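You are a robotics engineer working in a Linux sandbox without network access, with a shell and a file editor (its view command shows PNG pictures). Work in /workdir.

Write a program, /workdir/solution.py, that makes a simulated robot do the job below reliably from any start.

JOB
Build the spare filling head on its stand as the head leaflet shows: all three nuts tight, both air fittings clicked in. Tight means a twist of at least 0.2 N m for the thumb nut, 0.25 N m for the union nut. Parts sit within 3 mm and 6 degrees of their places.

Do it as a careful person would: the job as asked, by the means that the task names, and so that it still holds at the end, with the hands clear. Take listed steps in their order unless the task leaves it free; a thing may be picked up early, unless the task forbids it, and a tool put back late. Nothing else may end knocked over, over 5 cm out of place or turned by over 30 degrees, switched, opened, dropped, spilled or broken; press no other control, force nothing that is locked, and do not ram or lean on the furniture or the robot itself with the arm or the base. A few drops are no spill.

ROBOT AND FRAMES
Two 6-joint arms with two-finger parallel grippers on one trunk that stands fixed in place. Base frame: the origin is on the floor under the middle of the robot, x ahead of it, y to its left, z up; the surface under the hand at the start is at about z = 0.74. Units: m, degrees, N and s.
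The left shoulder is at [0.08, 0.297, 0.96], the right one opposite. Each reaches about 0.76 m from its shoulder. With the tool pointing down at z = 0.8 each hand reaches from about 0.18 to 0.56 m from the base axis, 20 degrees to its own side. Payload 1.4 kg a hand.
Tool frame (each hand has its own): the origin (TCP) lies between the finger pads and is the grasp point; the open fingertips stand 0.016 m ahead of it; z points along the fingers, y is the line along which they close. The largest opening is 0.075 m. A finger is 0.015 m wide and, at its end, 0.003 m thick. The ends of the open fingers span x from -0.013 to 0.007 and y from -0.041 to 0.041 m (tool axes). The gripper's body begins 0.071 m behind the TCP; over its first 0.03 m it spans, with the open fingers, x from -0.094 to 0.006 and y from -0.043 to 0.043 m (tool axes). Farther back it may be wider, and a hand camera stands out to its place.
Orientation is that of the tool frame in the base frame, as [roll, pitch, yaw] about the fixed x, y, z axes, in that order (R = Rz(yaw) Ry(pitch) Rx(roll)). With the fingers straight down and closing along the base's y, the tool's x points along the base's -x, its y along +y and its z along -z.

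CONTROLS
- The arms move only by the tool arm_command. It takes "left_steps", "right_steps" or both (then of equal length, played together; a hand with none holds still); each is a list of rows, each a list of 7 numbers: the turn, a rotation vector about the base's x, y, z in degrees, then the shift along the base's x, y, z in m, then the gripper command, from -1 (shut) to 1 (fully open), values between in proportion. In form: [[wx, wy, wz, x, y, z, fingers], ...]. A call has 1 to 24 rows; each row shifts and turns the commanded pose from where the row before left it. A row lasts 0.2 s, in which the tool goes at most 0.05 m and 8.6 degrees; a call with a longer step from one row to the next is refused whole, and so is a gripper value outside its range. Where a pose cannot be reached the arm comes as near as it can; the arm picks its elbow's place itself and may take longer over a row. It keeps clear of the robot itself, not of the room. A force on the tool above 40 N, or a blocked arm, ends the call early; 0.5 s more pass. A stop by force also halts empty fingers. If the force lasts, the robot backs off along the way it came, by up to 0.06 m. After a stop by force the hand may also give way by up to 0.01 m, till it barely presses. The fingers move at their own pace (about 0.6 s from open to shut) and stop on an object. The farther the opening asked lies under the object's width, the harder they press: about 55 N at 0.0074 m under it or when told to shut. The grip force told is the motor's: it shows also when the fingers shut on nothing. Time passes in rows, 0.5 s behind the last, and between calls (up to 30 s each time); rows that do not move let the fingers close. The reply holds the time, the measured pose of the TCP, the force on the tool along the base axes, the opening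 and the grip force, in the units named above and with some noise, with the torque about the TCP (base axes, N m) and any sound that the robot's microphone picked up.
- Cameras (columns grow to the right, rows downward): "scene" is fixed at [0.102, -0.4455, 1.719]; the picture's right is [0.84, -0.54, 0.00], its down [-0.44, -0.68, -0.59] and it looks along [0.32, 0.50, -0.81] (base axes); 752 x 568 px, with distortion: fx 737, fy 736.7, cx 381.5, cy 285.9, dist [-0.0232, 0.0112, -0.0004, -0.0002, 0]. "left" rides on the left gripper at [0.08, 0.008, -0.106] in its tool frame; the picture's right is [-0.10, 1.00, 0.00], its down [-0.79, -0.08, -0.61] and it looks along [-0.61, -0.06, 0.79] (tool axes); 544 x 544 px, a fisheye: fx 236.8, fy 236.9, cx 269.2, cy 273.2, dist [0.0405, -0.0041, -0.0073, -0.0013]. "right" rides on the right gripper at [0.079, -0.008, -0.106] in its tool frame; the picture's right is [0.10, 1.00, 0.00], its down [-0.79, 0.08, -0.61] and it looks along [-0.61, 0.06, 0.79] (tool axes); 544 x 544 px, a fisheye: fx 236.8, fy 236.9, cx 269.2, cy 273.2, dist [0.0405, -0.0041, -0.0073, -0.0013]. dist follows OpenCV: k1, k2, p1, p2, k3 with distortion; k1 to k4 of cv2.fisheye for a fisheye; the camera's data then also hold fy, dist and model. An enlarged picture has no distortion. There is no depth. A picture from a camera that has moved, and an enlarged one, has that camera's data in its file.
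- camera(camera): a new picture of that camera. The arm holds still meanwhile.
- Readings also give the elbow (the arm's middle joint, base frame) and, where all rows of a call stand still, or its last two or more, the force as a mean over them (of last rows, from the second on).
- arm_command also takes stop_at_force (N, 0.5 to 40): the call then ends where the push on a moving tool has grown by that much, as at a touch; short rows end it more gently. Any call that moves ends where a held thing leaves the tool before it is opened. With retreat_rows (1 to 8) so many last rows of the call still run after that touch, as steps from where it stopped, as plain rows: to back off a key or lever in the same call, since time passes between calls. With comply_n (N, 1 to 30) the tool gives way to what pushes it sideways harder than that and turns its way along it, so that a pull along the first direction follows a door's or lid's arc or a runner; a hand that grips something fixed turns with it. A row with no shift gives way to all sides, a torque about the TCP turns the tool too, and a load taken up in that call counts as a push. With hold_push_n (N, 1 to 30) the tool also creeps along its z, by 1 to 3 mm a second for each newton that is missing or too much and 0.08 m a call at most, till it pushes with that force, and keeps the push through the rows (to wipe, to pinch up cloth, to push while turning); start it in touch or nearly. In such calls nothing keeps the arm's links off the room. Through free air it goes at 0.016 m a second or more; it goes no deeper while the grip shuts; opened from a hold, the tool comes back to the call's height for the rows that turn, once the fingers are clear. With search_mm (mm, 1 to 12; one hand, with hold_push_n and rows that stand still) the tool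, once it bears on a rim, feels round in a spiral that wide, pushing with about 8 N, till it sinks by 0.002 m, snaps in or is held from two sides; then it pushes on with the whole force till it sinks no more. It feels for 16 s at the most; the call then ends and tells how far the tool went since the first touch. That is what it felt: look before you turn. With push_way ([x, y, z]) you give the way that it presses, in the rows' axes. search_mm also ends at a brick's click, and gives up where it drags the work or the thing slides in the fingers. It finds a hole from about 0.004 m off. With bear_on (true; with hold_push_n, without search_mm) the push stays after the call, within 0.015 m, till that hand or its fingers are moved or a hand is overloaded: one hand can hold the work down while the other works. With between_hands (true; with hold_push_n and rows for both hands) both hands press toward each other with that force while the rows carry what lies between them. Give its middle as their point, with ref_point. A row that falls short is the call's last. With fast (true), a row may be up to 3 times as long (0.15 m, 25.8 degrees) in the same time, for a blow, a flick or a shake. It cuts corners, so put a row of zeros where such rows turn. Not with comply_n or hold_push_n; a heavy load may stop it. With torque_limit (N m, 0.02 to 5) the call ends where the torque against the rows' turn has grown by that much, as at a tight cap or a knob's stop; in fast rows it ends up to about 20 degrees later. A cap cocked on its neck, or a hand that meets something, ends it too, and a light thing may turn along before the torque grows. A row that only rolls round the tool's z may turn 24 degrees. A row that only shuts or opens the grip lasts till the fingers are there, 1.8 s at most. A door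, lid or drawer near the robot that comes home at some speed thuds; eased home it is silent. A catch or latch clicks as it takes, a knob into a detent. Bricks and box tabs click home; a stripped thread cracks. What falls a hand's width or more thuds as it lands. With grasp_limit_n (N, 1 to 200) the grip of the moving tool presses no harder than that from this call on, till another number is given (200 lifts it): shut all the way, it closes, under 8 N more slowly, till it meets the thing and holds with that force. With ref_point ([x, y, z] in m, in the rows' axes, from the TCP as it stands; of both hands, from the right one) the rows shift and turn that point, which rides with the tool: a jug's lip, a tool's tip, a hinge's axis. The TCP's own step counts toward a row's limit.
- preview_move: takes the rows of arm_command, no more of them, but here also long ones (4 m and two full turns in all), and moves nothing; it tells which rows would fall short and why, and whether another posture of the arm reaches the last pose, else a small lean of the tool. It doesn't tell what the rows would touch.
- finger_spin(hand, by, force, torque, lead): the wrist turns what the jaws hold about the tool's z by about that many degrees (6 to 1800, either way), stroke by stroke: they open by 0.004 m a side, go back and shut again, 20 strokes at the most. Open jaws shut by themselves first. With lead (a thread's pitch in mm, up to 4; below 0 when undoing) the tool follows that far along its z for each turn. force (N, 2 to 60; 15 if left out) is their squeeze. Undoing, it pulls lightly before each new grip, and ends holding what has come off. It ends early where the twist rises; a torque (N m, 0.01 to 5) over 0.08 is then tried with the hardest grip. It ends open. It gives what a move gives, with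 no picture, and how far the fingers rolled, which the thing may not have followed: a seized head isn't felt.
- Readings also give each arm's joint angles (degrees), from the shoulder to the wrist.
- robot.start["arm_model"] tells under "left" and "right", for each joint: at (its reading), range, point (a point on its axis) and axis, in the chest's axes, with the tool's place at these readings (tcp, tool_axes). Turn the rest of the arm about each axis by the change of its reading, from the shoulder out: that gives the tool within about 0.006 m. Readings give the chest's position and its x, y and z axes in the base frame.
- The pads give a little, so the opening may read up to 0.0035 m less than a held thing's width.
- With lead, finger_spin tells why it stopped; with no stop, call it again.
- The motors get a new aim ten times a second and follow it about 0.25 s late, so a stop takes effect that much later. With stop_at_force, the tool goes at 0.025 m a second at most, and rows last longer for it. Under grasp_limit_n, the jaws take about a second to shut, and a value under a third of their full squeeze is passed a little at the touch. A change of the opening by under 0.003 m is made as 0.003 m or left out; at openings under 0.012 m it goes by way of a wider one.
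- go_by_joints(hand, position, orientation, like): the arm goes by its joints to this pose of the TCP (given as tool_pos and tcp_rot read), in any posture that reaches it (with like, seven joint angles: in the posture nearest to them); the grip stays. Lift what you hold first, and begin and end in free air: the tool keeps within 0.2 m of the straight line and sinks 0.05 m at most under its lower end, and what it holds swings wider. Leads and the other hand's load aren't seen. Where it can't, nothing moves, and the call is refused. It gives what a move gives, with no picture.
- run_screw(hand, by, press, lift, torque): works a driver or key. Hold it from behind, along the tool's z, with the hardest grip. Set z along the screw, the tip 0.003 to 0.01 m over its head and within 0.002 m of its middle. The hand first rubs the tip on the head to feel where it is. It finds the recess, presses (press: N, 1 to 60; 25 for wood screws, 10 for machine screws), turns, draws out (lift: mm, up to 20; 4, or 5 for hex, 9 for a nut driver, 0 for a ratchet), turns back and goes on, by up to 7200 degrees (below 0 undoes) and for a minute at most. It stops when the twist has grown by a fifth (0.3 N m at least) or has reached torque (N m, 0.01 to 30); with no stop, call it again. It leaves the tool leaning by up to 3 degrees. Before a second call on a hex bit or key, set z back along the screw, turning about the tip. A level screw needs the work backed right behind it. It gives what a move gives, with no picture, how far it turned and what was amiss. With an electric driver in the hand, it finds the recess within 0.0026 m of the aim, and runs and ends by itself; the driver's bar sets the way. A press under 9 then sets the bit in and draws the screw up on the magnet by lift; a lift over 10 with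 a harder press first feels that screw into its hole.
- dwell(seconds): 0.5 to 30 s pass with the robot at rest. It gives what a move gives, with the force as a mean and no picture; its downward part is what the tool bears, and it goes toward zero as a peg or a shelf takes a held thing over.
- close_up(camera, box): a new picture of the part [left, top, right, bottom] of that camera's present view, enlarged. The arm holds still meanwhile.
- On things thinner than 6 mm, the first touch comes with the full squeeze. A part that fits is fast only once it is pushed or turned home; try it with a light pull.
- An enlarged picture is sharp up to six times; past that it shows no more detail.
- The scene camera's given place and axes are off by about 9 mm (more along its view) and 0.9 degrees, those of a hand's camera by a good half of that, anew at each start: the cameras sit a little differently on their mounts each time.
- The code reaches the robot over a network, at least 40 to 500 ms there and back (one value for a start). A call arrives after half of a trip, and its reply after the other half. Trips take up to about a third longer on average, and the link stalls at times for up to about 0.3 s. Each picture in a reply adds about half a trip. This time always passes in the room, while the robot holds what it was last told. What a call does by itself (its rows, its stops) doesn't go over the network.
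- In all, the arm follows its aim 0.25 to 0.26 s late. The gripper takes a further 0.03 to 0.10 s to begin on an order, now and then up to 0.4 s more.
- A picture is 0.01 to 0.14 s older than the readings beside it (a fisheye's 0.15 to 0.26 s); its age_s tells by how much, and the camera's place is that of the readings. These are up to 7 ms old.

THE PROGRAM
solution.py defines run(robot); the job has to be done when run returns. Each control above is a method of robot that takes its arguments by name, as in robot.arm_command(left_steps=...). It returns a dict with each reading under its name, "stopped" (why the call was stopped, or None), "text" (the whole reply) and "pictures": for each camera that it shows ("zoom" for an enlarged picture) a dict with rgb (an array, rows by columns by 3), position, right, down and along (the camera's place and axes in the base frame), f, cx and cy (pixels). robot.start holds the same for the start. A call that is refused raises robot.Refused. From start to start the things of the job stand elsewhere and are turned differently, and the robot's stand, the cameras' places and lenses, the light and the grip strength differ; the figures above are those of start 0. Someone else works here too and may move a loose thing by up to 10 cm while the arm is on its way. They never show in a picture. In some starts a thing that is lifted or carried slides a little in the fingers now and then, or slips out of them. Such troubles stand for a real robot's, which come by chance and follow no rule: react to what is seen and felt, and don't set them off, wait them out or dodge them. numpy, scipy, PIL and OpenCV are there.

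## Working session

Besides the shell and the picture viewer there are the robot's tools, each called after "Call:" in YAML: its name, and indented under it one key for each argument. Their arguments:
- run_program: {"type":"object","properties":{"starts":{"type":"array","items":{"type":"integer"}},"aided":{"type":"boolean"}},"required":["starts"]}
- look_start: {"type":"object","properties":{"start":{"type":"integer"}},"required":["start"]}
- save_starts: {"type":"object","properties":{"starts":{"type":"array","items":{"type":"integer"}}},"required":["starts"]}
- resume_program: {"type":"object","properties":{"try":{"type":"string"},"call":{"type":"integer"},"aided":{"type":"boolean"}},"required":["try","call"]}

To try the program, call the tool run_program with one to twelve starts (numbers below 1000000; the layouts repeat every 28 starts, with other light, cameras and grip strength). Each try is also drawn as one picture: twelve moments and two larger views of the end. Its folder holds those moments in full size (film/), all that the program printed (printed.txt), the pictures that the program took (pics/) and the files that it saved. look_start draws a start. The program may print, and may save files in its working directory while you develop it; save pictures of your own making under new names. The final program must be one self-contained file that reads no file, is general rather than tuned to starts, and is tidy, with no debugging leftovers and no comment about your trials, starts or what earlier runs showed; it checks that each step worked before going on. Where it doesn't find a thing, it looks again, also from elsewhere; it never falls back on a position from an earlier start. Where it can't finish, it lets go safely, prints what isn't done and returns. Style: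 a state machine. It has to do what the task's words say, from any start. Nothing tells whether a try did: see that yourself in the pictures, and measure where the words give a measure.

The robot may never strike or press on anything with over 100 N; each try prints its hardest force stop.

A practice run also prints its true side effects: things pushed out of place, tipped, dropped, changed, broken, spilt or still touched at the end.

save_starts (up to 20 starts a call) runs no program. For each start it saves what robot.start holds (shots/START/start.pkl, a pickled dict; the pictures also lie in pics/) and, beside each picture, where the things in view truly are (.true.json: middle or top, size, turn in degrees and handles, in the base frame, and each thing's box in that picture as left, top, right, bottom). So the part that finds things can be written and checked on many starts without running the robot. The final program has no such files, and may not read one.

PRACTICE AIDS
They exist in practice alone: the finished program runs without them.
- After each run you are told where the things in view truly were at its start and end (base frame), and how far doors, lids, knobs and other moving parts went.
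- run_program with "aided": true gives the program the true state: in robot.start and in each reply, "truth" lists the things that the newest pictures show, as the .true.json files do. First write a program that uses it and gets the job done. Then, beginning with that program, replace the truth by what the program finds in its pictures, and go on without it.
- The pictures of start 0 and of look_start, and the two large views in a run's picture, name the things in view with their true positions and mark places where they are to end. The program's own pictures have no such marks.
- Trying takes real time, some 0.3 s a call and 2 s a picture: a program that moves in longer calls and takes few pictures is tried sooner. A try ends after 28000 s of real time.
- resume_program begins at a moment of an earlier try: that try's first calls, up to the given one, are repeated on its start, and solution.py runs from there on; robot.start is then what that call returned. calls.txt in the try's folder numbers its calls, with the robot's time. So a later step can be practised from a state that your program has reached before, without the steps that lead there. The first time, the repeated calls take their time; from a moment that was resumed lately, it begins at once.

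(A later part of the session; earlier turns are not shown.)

```bash
cd /workdir; cat src/k_job.py
```

```text
# --------------------------------------------------------------------------
# The state machine
# --------------------------------------------------------------------------

State = enum.Enum("State", "ORIENT SURVEY CHOOSE REACH GRASP CARRY SET_DOWN INSERT SCREW CLICK RELEASE CHECK RECOVER FINISH END")


class Job:
    """Each state is a method of the same name that returns the next state."""
    MOST_TROUBLES = 40
    LOOKOUTS = np.array([(-300, 90, 0), (-300, -170, 0), (-40, -170, 0), (-40, 70, 0),
                         (200, 70, 0), (200, -170, 0), (420, -170, 0), (420, 90, 0)]) * MM

    def __init__(self, robot):
        self.robot, self.world = robot, World()
        ahead = hinge(2, -90 * DEG, (0.52, 0.12, 0.74))
        self.calibration = Calibration({hand: Chain(robot.start, hand) for hand in HANDS}, inv(ahead))
        self.arms = {hand: Arm(robot, hand, self.calibration) for hand in HANDS}
        self.arms["left"].mate, self.arms["right"].mate = self.arms["right"], self.arms["left"]
        self.eyes = Eyes(robot, self.arms, self.calibration, self.world)
        self.planner = Planner(self.arms, self.calibration, self.world)
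        self.finder = Finder(self.world)
        self.move, self.troubles = None, 0

    def run(self, state=State.ORIENT):
        while state is not State.END:
            try:
                state = getattr(self, state.name.lower())()
            except (Trouble, self.robot.Refused) as trouble:
                print(f"{state.name}: {trouble}")
                self.troubles += 1
                state = State.RECOVER if self.troubles < self.MOST_TROUBLES else State.FINISH

    @property
    def arm(self):
        return self.move.arm

    @property
    def part(self):
        return self.move.part

    # ---- getting about

    def facing(self, arm, target, out, height, tilt, aside=0.0, twist=0.0):
        """The posture with the tool so far out from the shoulder toward a target."""
        turn = bearing(target - arm.foot)
        return arm.solve(pose(arm.foot + heading(turn + aside) * out + EZ * height, leaning(turn + twist, tilt)))

    def apart(self, arm, q, mate_q):
        mate = arm.mate
        return clearance(*arm_balls(arm.frames(q[None]), OPEN), arm_bodies(mate.frames(mate_q), mate.opening), 0.1)[0]

    def travel(self, arm, q, pace=1.0):
        mate = arm.mate
        parked = abs(mate.q - PARK)[1:].max() < 5 * DEG or mate.part is not None
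        way = self.planner.route(arm, q) if parked or self.apart(arm, q, mate.q) > 30 * MM else None
        for who in ([arm] if parked else [mate, arm]):
            retreat = self.planner.route(who, PARK) if way is None else None
            if retreat:
                who.glide(retreat)
                way = self.planner.route(arm, q)
        if way is None:
            raise Trouble(f"no free way for the {arm.hand} arm")
        arm.glide(way, pace)

    def shift(self, arm, vector, pace=0.4):
        arm.glide(arm.line(shifted(arm.T, vector)), pace, free=False)

    def post_watcher(self):
        """Brings the idle hand to where its camera sees the part's place from the side."""
        arm, part, mate = self.arm, self.part, self.arm.mate
        lift = EZ * (part.kind.gates[0] - part.kind.drop + 4 * MM)
        working = arm.solve(shifted(self.move.place, lift))
        ghost = Body(part.shape, shifted(self.move.place, lift) @ arm.hold)
        bodies = self.world.bodies(part)

        def merit(q):
            if mate.chain.room(q) < 4 * DEG or min(self.apart(mate, q, at) for at in (working, arm.q)) < 35 * MM:
                return 0
            if self.planner.slack(mate, q[None], mate.opening, bodies, 30 * MM)[0] < 20 * MM:
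                return 0
            view = self.eyes.view(mate.hand, postures={arm.hand: working, mate.hand: q})
            points = apply(ghost.T, part.kind.points)
            sideways = abs(unit(ghost.middle - view.eye) @ self.move.place[:3, 1])
            return self.eyes.visible(view, points, bodies).mean() * (0.3 + sideways) / (0.2 + norm(ghost.middle - view.eye))

        posts = [self.facing(mate, ghost.middle, out, height, 50 * DEG, aside * DEG) for out in (0.27, 0.33, 0.4)
                 for height in (0.18, 0.24, 0.3) for aside in (-18, 0, 18)]
        best = max(posts, key=merit)
        if merit(best) > 1.25 * merit(mate.q):
            mate.grip = OPEN
            self.travel(mate, best)

    # ---- looking

    def look(self, part):
        """Enlarged, registered views of a part at the stand from the cameras that can see it."""
        points = apply(part.T, part.kind.points)
        low, high = points.min(0) - 18 * MM, points.max(0) + [18 * MM, 18 * MM, 0]
        region = np.array(box(*zip(low - EZ * 20 * MM, high)))
        views = []
        for camera in (*HANDS, "scene"):
            if self.eyes.visible(self.eyes.view(camera), points, self.world.bodies(part)).mean() > 0.1:
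                view = self.eyes.zoom(camera, region)
                if self.eyes.register([view], part):
                    views.append(view)
        return views

    def measure(self, part, shift, turn):
        """Corrects the pose of a part at the stand, expected within a shift and a turn."""
        views = self.look(part)
        match = Match(views, [part], self.world.bodies()).fit(np.diag([shift] * 3 + [turn] * 3))
        if match.support < 0.3:
            raise Trouble(f"the {part.kind.name} is not seen where it should be")
        part.T = match.M @ part.T
        if self.arm.part is part:
            self.arm.carry(part)

    def eye_on(self, arm, part, spread):
        """Corrects the pose of a part by one hand's own picture; tells if it may well be there."""
        if self.eyes.visible(self.eyes.view(arm.hand), apply(part.T, part.kind.points), self.world.bodies(part)).mean() < 0.4:
            return True
        view = self.eyes.zoom(arm.hand, part.middle + unit(part.shape.corners - part.shape.middle) * (part.shape.radius + 20 * MM))
        match = Match([view], [part], self.world.bodies()).fit(spread)
        if match.support > 0.3:
            part.T = match.M @ part.T
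        return match.support > 0.3

    # ---- states

    def clear_scene(self):
        """Folds the arms out of the scene camera's view."""
        side = View(self.eyes.first["scene"]).eye[1]
        for arm in self.arms.values():
            swivel = math.copysign(88 * DEG, side) * (side * arm.chain.foot[1] > 0)
            if abs(arm.q - PARK)[1:].max() > 5 * DEG:
                self.travel(arm, PARK)
            if abs(arm.q[0] - swivel) > 5 * DEG:
                arm.glide([PARK + np.eye(6)[0] * swivel])

    def sight_from_above(self):
        self.clear_scene()
        cells = self.world.grid(30 * MM).reshape(-1, 3) + EZ * 20 * MM
        views = [self.eyes.take("scene")] + self.eyes.tiles("scene", cells, 2.5, 7)
        if self.eyes.register(views):
            self.eyes.scene = views[0].T
            return views
        return None

    def sight_of(self, target):
        """Views of the table round a target from the nearer hand, or None."""
        arm = min(self.arms.values(), key=lambda arm: norm(arm.foot - target))
        away = norm(arm.foot - target)
        tilt = np.interp(away, [0.2, 0.6], [0, 32]) * DEG
        for height in (0.25, 0.29, 0.33):
            q = self.facing(arm, target, np.interp(away, [0.2, 0.6], [0.22, 0.41]), height, tilt)
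            if arm.chain.room(q) > 3 * DEG and self.planner.slack(arm, q[None], OPEN, self.world.bodies(), 0.1)[0] > 15 * MM:
                self.travel(arm, q)
                cells = self.world.grid(25 * MM).reshape(-1, 3) + EZ * 20 * MM
                whole = self.eyes.take(arm.hand)
                views = [whole] + self.eyes.tiles(arm.hand, cells[np.linalg.norm(cells - target, axis=1) < 0.26], 3.2, 4)
                return views if self.eyes.register(views) else None
        return None

    def orient(self):
        for arm in self.arms.values():
            arm.retake()
            arm.grip = 30 * MM
            arm.glide([PARK])
        self.clear_scene()
        self.eyes.find_bench()
        for hand, arm in self.arms.items():
            far = min(norm(arm.foot) - 0.03, 0.52)
            arm.glide([PARK, self.facing(arm, np.zeros(3), np.clip(far - 0.1, 0.3, 0.42), 0.23, 20 * DEG)])
            self.eyes.find_mount(hand)
            self.eyes.register([self.eyes.take(hand)])
            for out, height, tilt, twist in ((0.33, 0.18, 0, 55), (far, 0.17, 40, 0), (0.33, 0.18, 10, -55), (0.33, 0.22, 55, 0)):
                self.travel(arm, self.facing(arm, np.zeros(3), out, height, tilt * DEG, twist=twist * DEG))
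                self.eyes.register([self.eyes.take(hand), self.eyes.zoom(hand, STAND.corners)])
            arm.grip = OPEN
            self.travel(arm, PARK)
        return State.SURVEY

    def survey(self):
        """Finds all loose parts anew; if one is missing, it looks again from other places."""
        former, self.finder.charts = {part: part.T for part in self.world.loose()}, []
        for scatter in (0, 70 * MM):
            for target in (None, *self.LOOKOUTS + scatter * RANDOM.uniform(-1, 1, self.LOOKOUTS.shape) * [1, 1, 0]):
                views = self.sight_from_above() if target is None else self.sight_of(target)
                if views:
                    self.finder.chart(views)
            for part in () if scatter else former:
                part.T = None
            for chart in self.finder.charts:
                chart.add(self.world.loose())
            self.finder.search(former)
            if all(part.T is not None for part in self.world.parts):
                break
        self.finder.charts = []
        return State.CHOOSE

    def choose(self):
        part = next((part for part in self.world.parts if not part.done), None)
        if part is None:
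            return State.FINISH
        if part.T is None:
            self.troubles += 8
            raise Trouble(f"the {part.kind.name} is not to be found")
        self.move = None
        for loose in self.world.loose() if part.shape in (DISH, PLATE) else ():
            if self.move is None and loose is not part and not loose.handled and self.planner.in_the_way(loose):
                self.move = self.planner.stage(loose)
        self.move = self.move or self.planner.plan(part)
        if self.move is None:
            raise Trouble(f"no way to take the {part.kind.name}")
        return State.REACH

    def holding(self):
        return max(self.move.width - 5.5 * MM, 0.8 * MM) < self.arm.opening < self.move.width + 3 * MM

    def grasp_pose(self):
        """The tool's pose on the part; at a lying part the fingertips stay just off what it lies on."""
        T = self.part.T @ self.move.grip
        sunk = self.part.floor(self.part.T) - apply(T, both_fingers(self.move.width)[:, :3])[:, 2].min()
        return shifted(T, EZ * max(0, sunk + 0.3 * MM) * (abs(self.part.T[2, 2]) < 0.9))

    def reach(self):
        arm, part = self.arm, self.part
        arm.grip = self.move.opening
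        self.travel(arm, arm.solve(shifted(self.grasp_pose(), EZ * HOVER)))
        views = [self.eyes.take(arm.hand), self.eyes.take("scene")]
        self.eyes.register(views[:1])
        for moved in self.finder.gone(views):
            raise Trouble(f"the {moved.kind.name} has been moved")
        if not self.eye_on(arm, part, np.diag([3 * MM, 3 * MM, 1.5 * MM, 0.4 * DEG, 0.4 * DEG, 1.5 * DEG])):
            self.finder.refuted.append((part.kind, part.T))
            raise Trouble(f"the {part.kind.name} is not where it seemed to be")
        return State.GRASP

    def grasp(self):
        arm, part, move = self.arm, self.part, self.move
        T = self.grasp_pose()
        arm.glide([arm.solve(shifted(T, EZ * lift)) for lift in (18 * MM, 1.5 * MM)], 0.25)
        arm.settle(T, PAD, across=1.5 * MM)
        self.eye_on(arm, part, np.diag([1.5 * MM] * 3 + [0.3 * DEG] * 3))
        arm.settle(self.grasp_pose(), PAD, across=1.2 * MM)
        arm.fingers(0, part.kind.squeeze)
        arm.relax()
        part.handled += 1
        if not self.holding():
            raise Trouble(f"the fingers are {arm.opening / MM:.0f} mm apart on the {part.kind.name}")
        move.origin = part.T
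        arm.carry(part)
        arm.hold[1, 3] -= apply(arm.hold, move.grip[:3, 3])[1]
        self.shift(arm, EZ * HOVER, 0.25)
        if not self.holding():
            raise Trouble(f"the {part.kind.name} did not come along")
        return State.CARRY

    def carry(self):
        arm, part, move = self.arm, self.part, self.move
        lift = self.planner.entry(part) if move.final else HOVER
        goal = part.kind.nearest(shifted(move.goal, EZ * lift), move.place @ arm.hold)
        self.travel(arm, arm.solve(goal @ inv(arm.hold)), 0.8)
        return State.INSERT if move.final else State.SET_DOWN

    def tool_for(self, goal, lift=0.0):
        return self.part.kind.nearest(shifted(goal, EZ * lift), self.part.T) @ inv(self.arm.hold)

    def set_down(self):
        arm, part = self.arm, self.part
        self.eye_on(arm, part, np.diag([2 * MM] * 3 + [2 * DEG] * 3))
        arm.carry(part)
        arm.press(arm.line(self.tool_for(self.move.goal, -1.5 * MM)), PAD, 1.5, pace=0.2)
        return State.RELEASE

    def align(self, gate):
        """Brings the part just over a gate, so that a dip of the shoulder lands it in the middle."""
        arm, part = self.arm, self.part
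        nose, over = EZ * part.kind.nose, 5 * MM
        for attempt in range(6):
            point = apply(arm.hold, nose)
            way = arm.jacobian(arm.q, point)[:3, 1]
            way = unit(way * np.sign(way[2]))
            goal = shifted(self.tool_for(part.seat, gate), way * over)
            miss = apply(goal, point) - apply(arm.T, point)
            if attempt and norm(np.cross(miss, way)) < (0.55 + 0.1 * attempt) * MM and abs(miss @ way) < 4 * MM:
                return
            if norm(miss) > 8 * MM or miss[2] > over - MM:
                arm.glide(arm.line(shifted(goal, EZ * 2 * MM)), 0.25, free=miss[2] < 0)
            arm.settle(goal, point, way, 0.45 * MM, 2.5 * MM, part.kind.turn, tries=10, sink=over - 0.5 * MM)
            self.measure(part, 1 * MM, 1 * DEG)

    def height(self):
        return self.part.T[2, 3] - self.part.seat[2, 3]

    def insert(self):
        arm, part, kind = self.arm, self.part, self.part.kind
        self.post_watcher()
        self.measure(part, 3.2 * MM, 2 * DEG)
        for gate in kind.gates:
            depth = max(gate - (3.7 if kind.click else 5) * MM, kind.drop)
            for attempt in range(5):
                self.align(gate)
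                point = apply(arm.hold, EZ * kind.nose)
                dip = np.eye(6)[1] * (depth - self.height()) / arm.jacobian(arm.q, point)[2, 1]
                goal = arm.q + dip
                for force, shake in ((1, 0), (3, 0.6 * DEG), (5, 1.6 * DEG)):
                    if self.height() > depth + 2.2 * MM:
                        arm.press([goal], point, force, shake, 2, pace=0.15)
                if self.height() <= depth + 2.2 * MM:
                    break
                self.shift(arm, EZ * (gate + 5 * MM - self.height()))
            else:
                raise Trouble(f"the {kind.name} does not go in")
        for force, shake in ((2, 0), (5, 0.6 * DEG), (8, 1.6 * DEG)):
            if self.height() > kind.drop + kind.thread + MM:
                arm.press(arm.line(self.tool_for(part.seat, kind.drop + kind.thread)), point, force, shake, 2)
        return State.CLICK if kind.click else State.RELEASE

    def screw(self):
        """Runs a nut down in long strokes, and proves it in short ones with a grip that slips at a safe torque."""
        part, kind, move = self.part, self.part.kind, self.move
        arm, opening, tools, easiest = self.planner.sweep(part)
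        move.arm, arm.grip = arm, opening
        point, left, resisted = inv(tools[0])[:3, 3], self.height(), False
        self.travel(arm, arm.solve(shifted(part.seat @ tools[0], EZ * (left + HOVER))))
        arm.glide(arm.line(shifted(part.seat @ tools[0], EZ * left)), 0.25)
        while not part.firm:
            if left < -2 * kind.pitch:
                raise Trouble(f"the {kind.name} does not come tight")
            proving = resisted or left < -kind.pitch
            first, last = (easiest - 3, easiest) if proving else (0, len(tools) - 1)
            postures = arm.solve(shifted(part.seat, EZ * max(left, 0)) @ tools)
            at = abs(postures - arm.q).sum(1).argmin()
            if at != first:
                arm.glide(list(postures[np.linspace(at, first, abs(at - first) + 1, dtype=int)[1:]]))
            arm.fingers(0, (0.85 + 0.5 * (left < -1.3 * kind.pitch)) / move.width + 3)
            try:
                limit = {} if proving else {"torque_limit": 0.2}
                torque = arm.stroke(postures[first:last + 1], point, 4, 0.4 if proving else 1, **limit)
                part.firm, resisted = proving and torque > kind.torque + 0.12, proving and torque > 0.15
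            except Stop:
                resisted = True
            left -= kind.pitch * max(abs(postures - arm.q).sum(1).argmin() - first, 2) / 36
            arm.relax()
            arm.fingers(opening)
        self.shift(arm, EZ * HOVER, 0.25)
        return State.CHECK

    def click(self):
        arm, part = self.arm, self.part
        for force in (12, 20, 28, 34):
            arm.press([arm.solve(shifted(arm.T, -EZ * max(self.height(), MM)))], arm.hold[:3, 3], force, 0.5 * DEG)
            part.firm = "click" in (arm.reply.get("heard") or "")
            arm.relax()
            self.measure(part, 1.5 * MM, 2 * DEG)
            if part.firm:
                return State.RELEASE
        raise Trouble(f"the {part.kind.name} does not click in")

    def release(self):
        arm = self.arm
        arm.relax()
        arm.carry(None)
        arm.fingers(self.move.width + 11 * MM)
        self.shift(arm, EZ * HOVER, 0.25)
        if self.move.final:
            return State.CHECK
        self.part.T = shifted(self.part.kind.nearest(self.move.goal, self.part.T), gap(self.move.goal, self.part.T)[0] * [1, 1, 0])
        return State.CHOOSE

    def check(self):
        part = self.part
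        part.T = part.kind.nearest(shifted(part.seat, EZ * part.kind.thread * (not part.firm)), part.T)
        self.measure(part, 1.5 * MM, 1 * DEG)
        part.seated, part.done = True, part.firm
        return State.CHOOSE if part.firm else State.SCREW

    def recover(self):
        """With the part still in hand, tries again or puts it back; else frees the hand and surveys the bench."""
        if self.move is None:
            return State.SURVEY
        arm, part, move = self.arm, self.part, self.move
        move.setbacks += 1
        if arm.part and self.holding() and move.setbacks < 4:
            if move.setbacks > 1:
                move.goal, move.place, move.final = move.origin, move.origin @ inv(arm.hold), False
            return State.CARRY
        if arm.part:
            arm.carry(None)
            part.T = None
        if arm.grip == 0:
            arm.fingers(move.opening)
        self.move = None
        self.travel(arm, PARK, 0.5)
        return State.SURVEY

    def finish(self):
        for arm in self.arms.values():
            way = self.planner.route(arm, PARK)
            if way:
                arm.glide(way)
        return State.END


def run(robot):
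    Job(robot).run()
```

```bash
cd /workdir; cat src/g_parts.py src/c_models.py
```

```text
# --------------------------------------------------------------------------
# The job: what goes where, in the leaflet's order
# --------------------------------------------------------------------------

class Kind:
    """A kind of part. Lengths are given in mm, angles in degrees.

    seat: height of its foot once it is fitted. pinches: where the fingertips
    go, as a point, the turn of the hand and the width. gates: heights over the
    seat at which it enters a close fit. rests: the tilts at which it can lie.
    folds: how many turns about its axis look alike (0: all). drop: how far
    over the seat the fingers have to let go.
    """
    TILTS = np.array([*range(-130, 141, 10), 35, 45, 55]) * DEG

    def __init__(self, name, shape, weight, seat, pinches, gates, rests, folds=0, squeeze=200, drop=0, nose=0,
                 thread=(0, 0), torque=0, click=False):
        self.name, self.shape, self.weight, self.folds, self.squeeze = name, shape, weight, folds, squeeze
        self.seat, self.gates, self.drop, self.click = seat * MM, np.array(gates) * MM, drop * MM, click
        (self.thread, self.pitch), self.torque = np.array(thread) * MM, torque
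        self.nose, self.turn = nose * MM, min(1.5 * DEG, 0.6 * MM / shape.radius * (1 if folds else 2))
        self.pinches = [(np.array(point) * MM, turn * DEG, width * MM) for point, turn, width in pinches]
        self.turns = hinge(2, np.linspace(0, 2 * math.pi, folds or 24, endpoint=False))
        self.points = shape.creases(max(4 * MM, shape.radius / 6))[:, :3]
        self.rests = [self.resting(rot(EY * tilt * DEG) @ rot(EZ * roll * DEG)) for tilt in rests
                      for roll in ((0, 90) if folds and tilt % 180 else (0,))]

    def resting(self, rotation):
        """The pose with this rotation on the table, its middle over the origin."""
        middle = rotation @ self.shape.middle
        return pose((-middle[0], -middle[1], -(self.points @ rotation[2]).min()), rotation)

    def grips(self):
        """Poses of the tool in the part's axes, with the width held and the tool's tilt."""
        found = []
        for (point, turn, width), tilt in itertools.product(self.pinches, self.TILTS):
            rise = (6 * abs(math.sin(tilt)) + 4.5 * max(math.cos(tilt), 0)) * MM
            T = pose(point + EZ * rise, leaning(turn, tilt)) @ pose(-PAD + EZ * 2 * MM * (width > 35 * MM and tilt > 1))
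            fingers = both_fingers(width + 6 * MM)
            if self.shape.distance(apply(T, np.vstack([fingers, HAND_BALLS])[:, :3])).min() > 1.5 * MM:
                found.append((T, width, tilt))
        return [np.array(column) for column in zip(*found)]

    def apart(self, poses, T):
        """How far the part's ends lie from where they are at pose T, for each of some poses."""
        ends = self.shape.corners[[0, -1]] * (1 if self.folds else EZ)
        return np.linalg.norm(apply_each(poses, ends) - apply(T, ends), axis=2).max(1)

    def nearest(self, goal, T):
        """Of the poses that look like the goal, the one nearest to T."""
        if not self.folds:
            return pose(goal[:3, 3], rot(swing(T[:3, 2], goal[:3, 2])) @ T[:3, :3])
        return max(goal @ self.turns, key=lambda option: option[:3, 0] @ T[:3, 0])


def around(height, width, turns=(0,)):
    return [((0, 0, height), turn, width) for turn in turns]


BUFFERS = Kind("buffer", BUFFER, 0.05, 78, around(2.5, 22), [36], [0, 90], squeeze=20)
THUMB_NUTS = Kind("thumb nut", THUMB_NUT, 0.55, 100, around(8.5, 26), [14], [0, 54, 90, 180], thread=(7, 1.25), torque=0.2)
STEPS = [
    (BUFFERS, -POST_X, None),
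    (BUFFERS, POST_X, None),
    (Kind("drip dish", DISH, 0.2, 8, [((x, 0, 8), turn, 1.8) for x in (39.1,) for turn in (90, 270)]
          + [((0, y, 8), turn, 1.8) for y in (26.1,) for turn in (0, 180)], [5], [0, 180], folds=2), VALVE_X, None),
    (Kind("carrier plate", PLATE, 3.2, 90, [((-4, 0, 1), turn, 31) for turn in (90, 270)]
          + [((-4, 0, 1), turn, 60) for turn in (0, 180)], [24], [0], folds=1), 0, None),
    (THUMB_NUTS, -POST_X, None),
    (THUMB_NUTS, POST_X, None),
    (Kind("valve body", VALVE_BODY, 3.5, 45.5, around(66, 49, range(0, 180, 15)), [54.5, 6.7], [0, 90, 180], folds=2),
     VALVE_X, PLATE),
    (Kind("nozzle liner", LINER, 1.1, 34, around(92, 41), [74.5], [0, 58, 70, 82, 90, 180], drop=2, nose=16), VALVE_X, VALVE_BODY),
    (Kind("valve stem", STEM, 1.0, 56, around(86, 10), [25], [0, 83], nose=30), VALVE_X, LINER),
    (Kind("valve gasket", GASKET, 0.03, 124.5, around(-1.5, 49), [12.5], [0], squeeze=5, drop=3), VALVE_X, LINER),
    (Kind("valve spring", SPRING, 0.05, 115.6, around(15, 25), [21.5], [0, 90], drop=9), VALVE_X, LINER),
    (Kind("air cylinder", CYLINDER, 1.5, 129.5, around(33, 40), [7.5], [0, 97, 180]), VALVE_X, LINER),
    (Kind("union nut", UNION_NUT, 2.0, 113, around(18, 58.5), [34], [0, 90, 180], nose=30, thread=(8, 2), torque=0.25), VALVE_X, CYLINDER),
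    (Kind("photo eye", PHOTO_EYE, 0.2, 80, around(30, 14.7), [20], [0, 93]), EYE_X, PLATE),
    (Kind("cap gripper", CAP_GRIPPER, 1.4, 41.2, around(67, 31.8, [90]) + around(67, 27.8), [58.8, 36.8], [0, 85, 180],
          folds=2), WINDOW_X, PLATE),
    (Kind("black air fitting", BLACK_FITTING, 0.05, 112.2, around(16, 12.6), [9], [91, 0, 180], click=True),
     WINDOW_X, CAP_GRIPPER),
    (Kind("blue air fitting", BLUE_FITTING, 0.05, 168.5, around(16, 14.6), [9], [91, 0, 180], click=True),
     VALVE_X, CYLINDER),
]


class Part(Body):
    """A part of the job, to be fitted into its host. Its pose T is None while its place is unknown."""

    def __init__(self, kind, x, host):
        super().__init__(kind.shape, None)
        self.kind, self.host, self.drawn = kind, host, pose((x * MM, 0, kind.seat))
        self.seated, self.firm, self.done, self.handled = False, not (kind.thread or kind.click), False, 0

    @property
    def seat(self):
        """Its place as drawn, shifted by the play that its host has taken up."""
        if self.host is None or not self.host.seated:
            return self.drawn
        mouth = np.append(self.drawn[:2, 3], self.host.kind.seat + self.host.shape.high[2])
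        play = apply(self.host.T @ inv(self.host.kind.nearest(self.host.drawn, self.host.T)), mouth) - mouth
        return shifted(self.drawn, np.clip(play, -1.5 * MM, 1.5 * MM) * [1, 1, 0])

    def floor(self, T):
        return apply(T, self.kind.points)[:, 2].min()


class World:
    """All that is known to be on and around the bench."""
    AREA = np.array([[-428, -270], [550, 320]]) * MM

    def __init__(self):
        self.table, self.stand = Body(TABLE, pose()), Body(STAND, pose())
        self.posts = [Body(POST, pose(EX * x * MM)) for x in (-POST_X, POST_X)]
        self.holder, self.rest = Body(HOLDER, pose((-0.26, -0.05, 0))), Body(REST, pose((0.29, -0.16, 0)))
        self.bench = [self.stand, *self.posts, self.holder, self.rest, self.table]
        self.surroundings, self.leaflet = Body(SURROUNDINGS, pose()), Body(LEAFLET, pose(EY * 0.1))
        self.parts = []
        for kind, x, host in STEPS:
            self.parts.append(Part(kind, x, next((part for part in self.parts if part.shape is host), None)))

    def fixed(self, but=None):
        return self.bench + [part for part in self.parts if part.seated and part is not but]

    def loose(self):
        return [part for part in self.parts if part.T is not None and not part.seated]

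    def bodies(self, *but):
        return [*self.bench, self.leaflet] + [part for part in self.parts if part.T is not None and part not in but]

    def before(self, part):
        """The bench as it will be when it is this part's turn, without the loose parts."""
        return [*self.bench, self.leaflet] + [Body(p.shape, p.drawn) for p in self.parts[:self.parts.index(part)]]

    def grid(self, step):
        xs, ys = (np.arange(low + step / 2, high, step) for low, high in self.AREA.T)
        return np.stack([*np.meshgrid(xs, ys), np.zeros((len(ys), len(xs)))], -1)


# --------------------------------------------------------------------------
# The bench and the parts (mm). World axes: the origin is on the table under
# the middle of the stand, x runs along it to the valve's end, z is up.
# --------------------------------------------------------------------------

NOTHING, BEIGE, GREY, SLATE, STEEL, LIGHT, WHITE, BLACK, NAVY, BLUE, RED, OCHRE, YELLOW, BROWN, DARK, PRINT = range(16)
POST_X, VALVE_X, WINDOW_X, EYE_X = 115, 35, -36, -80
PLATE_TOP = 100


def rod(radius, bottom, top, paint, at=(0, 0)):
    return Lathe([(0, bottom, paint), (radius, bottom), (radius, top), (0, top)], at)


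def ring(inner, outer, height, paint):
    return Lathe([(inner, 0, paint), (outer, 0), (outer, height), (inner, height)])


def box(xs, ys, zs):
    return list(itertools.product(xs, ys, zs))


def fitting(spigot, collar, paint):
    return Shape(Lathe([(0, 0, STEEL), (spigot - 1, 0), (spigot, 1), (spigot, 9), (collar, 9), (collar, 13.5),
                        (collar - 0.7, 13.5, paint), (collar - 0.7, 28.5, STEEL), (collar - 0.6, 31),
                        (2, 31, DARK), (2, 20), (0, 20)]))


TABLE = Shape(Slab(np.array([[1300, 430], [-428, 430], [-428, -269.5], [1300, -269.5]]), 0, 0, BEIGE))
STAND = Shape(Slab(rectangle(279.5, 100, 8), 0, 8, GREY),
              Slab(rectangle(93.5, 68, 4, (VALVE_X, 0)), 8, 13, BLACK, [rectangle(81.7, 56, 0, (VALVE_X, 0))]),
              Slab(rectangle(70, 16, 0, (-59.6, -35.6)), 8.2, 8.2, YELLOW),
              *[rod(4.5, 8, 10.5, STEEL, (x, y)) for x in (-128, 128) for y in (-38, 38)])
POST = Shape(Lathe([(0, 8, STEEL), (14.2, 8), (14.2, 12), (9.9, 12), (9.9, 78), (3.95, 78), (3.95, 113),
                    (2.8, 114.2), (0, 114.2)]))
HOLDER = Shape(Slab(rectangle(130, 240, 6), 0, 22, SLATE, [rectangle(33, 29, 0, (30, 0))],
                    [(-35, 85, 11.2), (35, 85, 9), (-35, -85, 6.3), (35, -85, 4.3), (-40, 0, 3.3)]))
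REST = Shape(*[Slab(rectangle(7, 60, 0, (x, 0)), 0, 8, LIGHT) for x in (-12, 12)], Slab(rectangle(17, 10), 0, 4, LIGHT))
LEAFLET_EDGES = Shape(Wire([(-210.5, 0, 2), (210.5, 0, 2), (210.5, 151, 263), (-210.5, 151, 263), (-210.5, 0, 2)]))
LEAFLET = Shape(Hull(box((-211, 211), (0, 6), (0,)) + box((-211, 211), (152, 156), (263,)), PRINT),
                Hull(box((-211, 211), (2, 200), (0, 2)), NOTHING))
SURROUNDINGS = Shape(Hull(box((-428, 1300), (-269.5, 430), (-300, -0.2)), NOTHING),
                     Hull(box((-1400, -470), (-38, 450), (-700, 1300)), NOTHING),
                     Hull(box((560, 1000), (-200, 420), (0, 120)), NOTHING),
                     Hull(box((-1400, 1400), (428, 500), (-700, 1300)), NOTHING))

BUFFER = Shape(ring(4.5, 11, 12, BLACK))
DISH = Shape(Slab(rectangle(80, 54, 5), 0, 18, NAVY, [rectangle(76.4, 50.4, 3.2)]),
             Hull(box((-38.2, 38.2), (-25.2, 25.2), (0, 2)), NAVY))
PLATE = Shape(Slab(rectangle(260, 60, 5), 0, 10, LIGHT, [rectangle(33, 29, 0, (WINDOW_X, 0))],
                   [(POST_X, 0, 4.5), (-POST_X, 0, 4.5), (EYE_X, 0, 6.3), (VALVE_X, 0, 24.9)]),
              *[rod(2.3, 10, 16.7, STEEL, (VALVE_X + x, 0)) for x in (-32, 32)])
THUMB_NUT = Shape(Lathe([(4.2, 0, OCHRE), (7.5, 0), (7.5, 7.4), (12.9, 7.4), (12.9, 19.9), (4.2, 19.9, DARK)]))
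VALVE_BODY = Shape(Lathe([(11.3, 0, STEEL), (23, 0), (24.4, 1.5), (24.4, 54.5), (28, 54.5), (28, 58.3), (24.4, 58.3),
                          (24.4, 78.8), (21, 78.8, DARK), (21, 4), (11.3, 4)]),
                   *[Slab(rectangle(14, 22.2, 0, (side * 31.4, 0)), 54.5, 62.5, STEEL, [], [(side * 32.2, 0, 3)])
                     for side in (-1, 1)])
LINER = Shape(Lathe([(6, 0, WHITE), (9, 0), (10.5, 2), (10.5, 16), (19, 16), (20.4, 18), (20.4, 103),
                     (15, 103, LIGHT), (15, 30), (6, 20, DARK)]))
STEM = Shape(Lathe([(0, 0, STEEL), (7.7, 0), (8.7, 1), (8.7, 26), (5, 26), (5, 56.2), (14.2, 56.2), (14.2, 59.6),
                    (5, 59.6), (5, 96.8), (3.8, 98), (0, 98)]))
GASKET = Shape(ring(21, 24.4, 5, RED))
SPRING = Shape(Lathe([(10.4, 0, STEEL), *[(12.4, 5.1 * coil) for coil in range(6)], (10.4, 25.5)]))
CYLINDER = Shape(Lathe([(0, 10, LIGHT), (21, 10), (21, 0), (24.5, 0), (24.5, 14), (20, 14), (20, 22, NAVY),
                        (20, 34, LIGHT), (20, 48), (4.3, 48), (4.3, 38), (0, 38)]))
UNION_NUT = Shape(Lathe([(25, 0, STEEL), (29.2, 0), (29.2, 30.7), (28.6, 33.8), (20.5, 33.8), (20.5, 30.5),
                         (25, 30.5)]))
PHOTO_EYE = Shape(Lathe([(0, 0, STEEL), (5, 0), (5.9, 1), (5.9, 20), (8.3, 20), (8.3, 23.7), (7.35, 23.7, YELLOW),
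                         (7.35, 43.8), (5.5, 45.9), (0, 45.9)]))
CAP_GRIPPER = Shape(Slab(rectangle(42, 38), 58.8, 63.3, LIGHT), Slab(rectangle(31.8, 27.8), 22, 58.8, LIGHT),
                    Slab(rectangle(31.8, 27.8), 63.3, 80, LIGHT, [], [(0, 0, 3.3)]),
                    *[Slab(rectangle(10.7, 22, 0, (x, 0)), 0, 22, BROWN) for x in (-9.7, 9.7)])
BLACK_FITTING = fitting(2.9, 7, BLACK)
BLUE_FITTING = fitting(3.9, 8, BLUE)
SHELVES = (TABLE, STAND, HOLDER, REST, PLATE, DISH)
```

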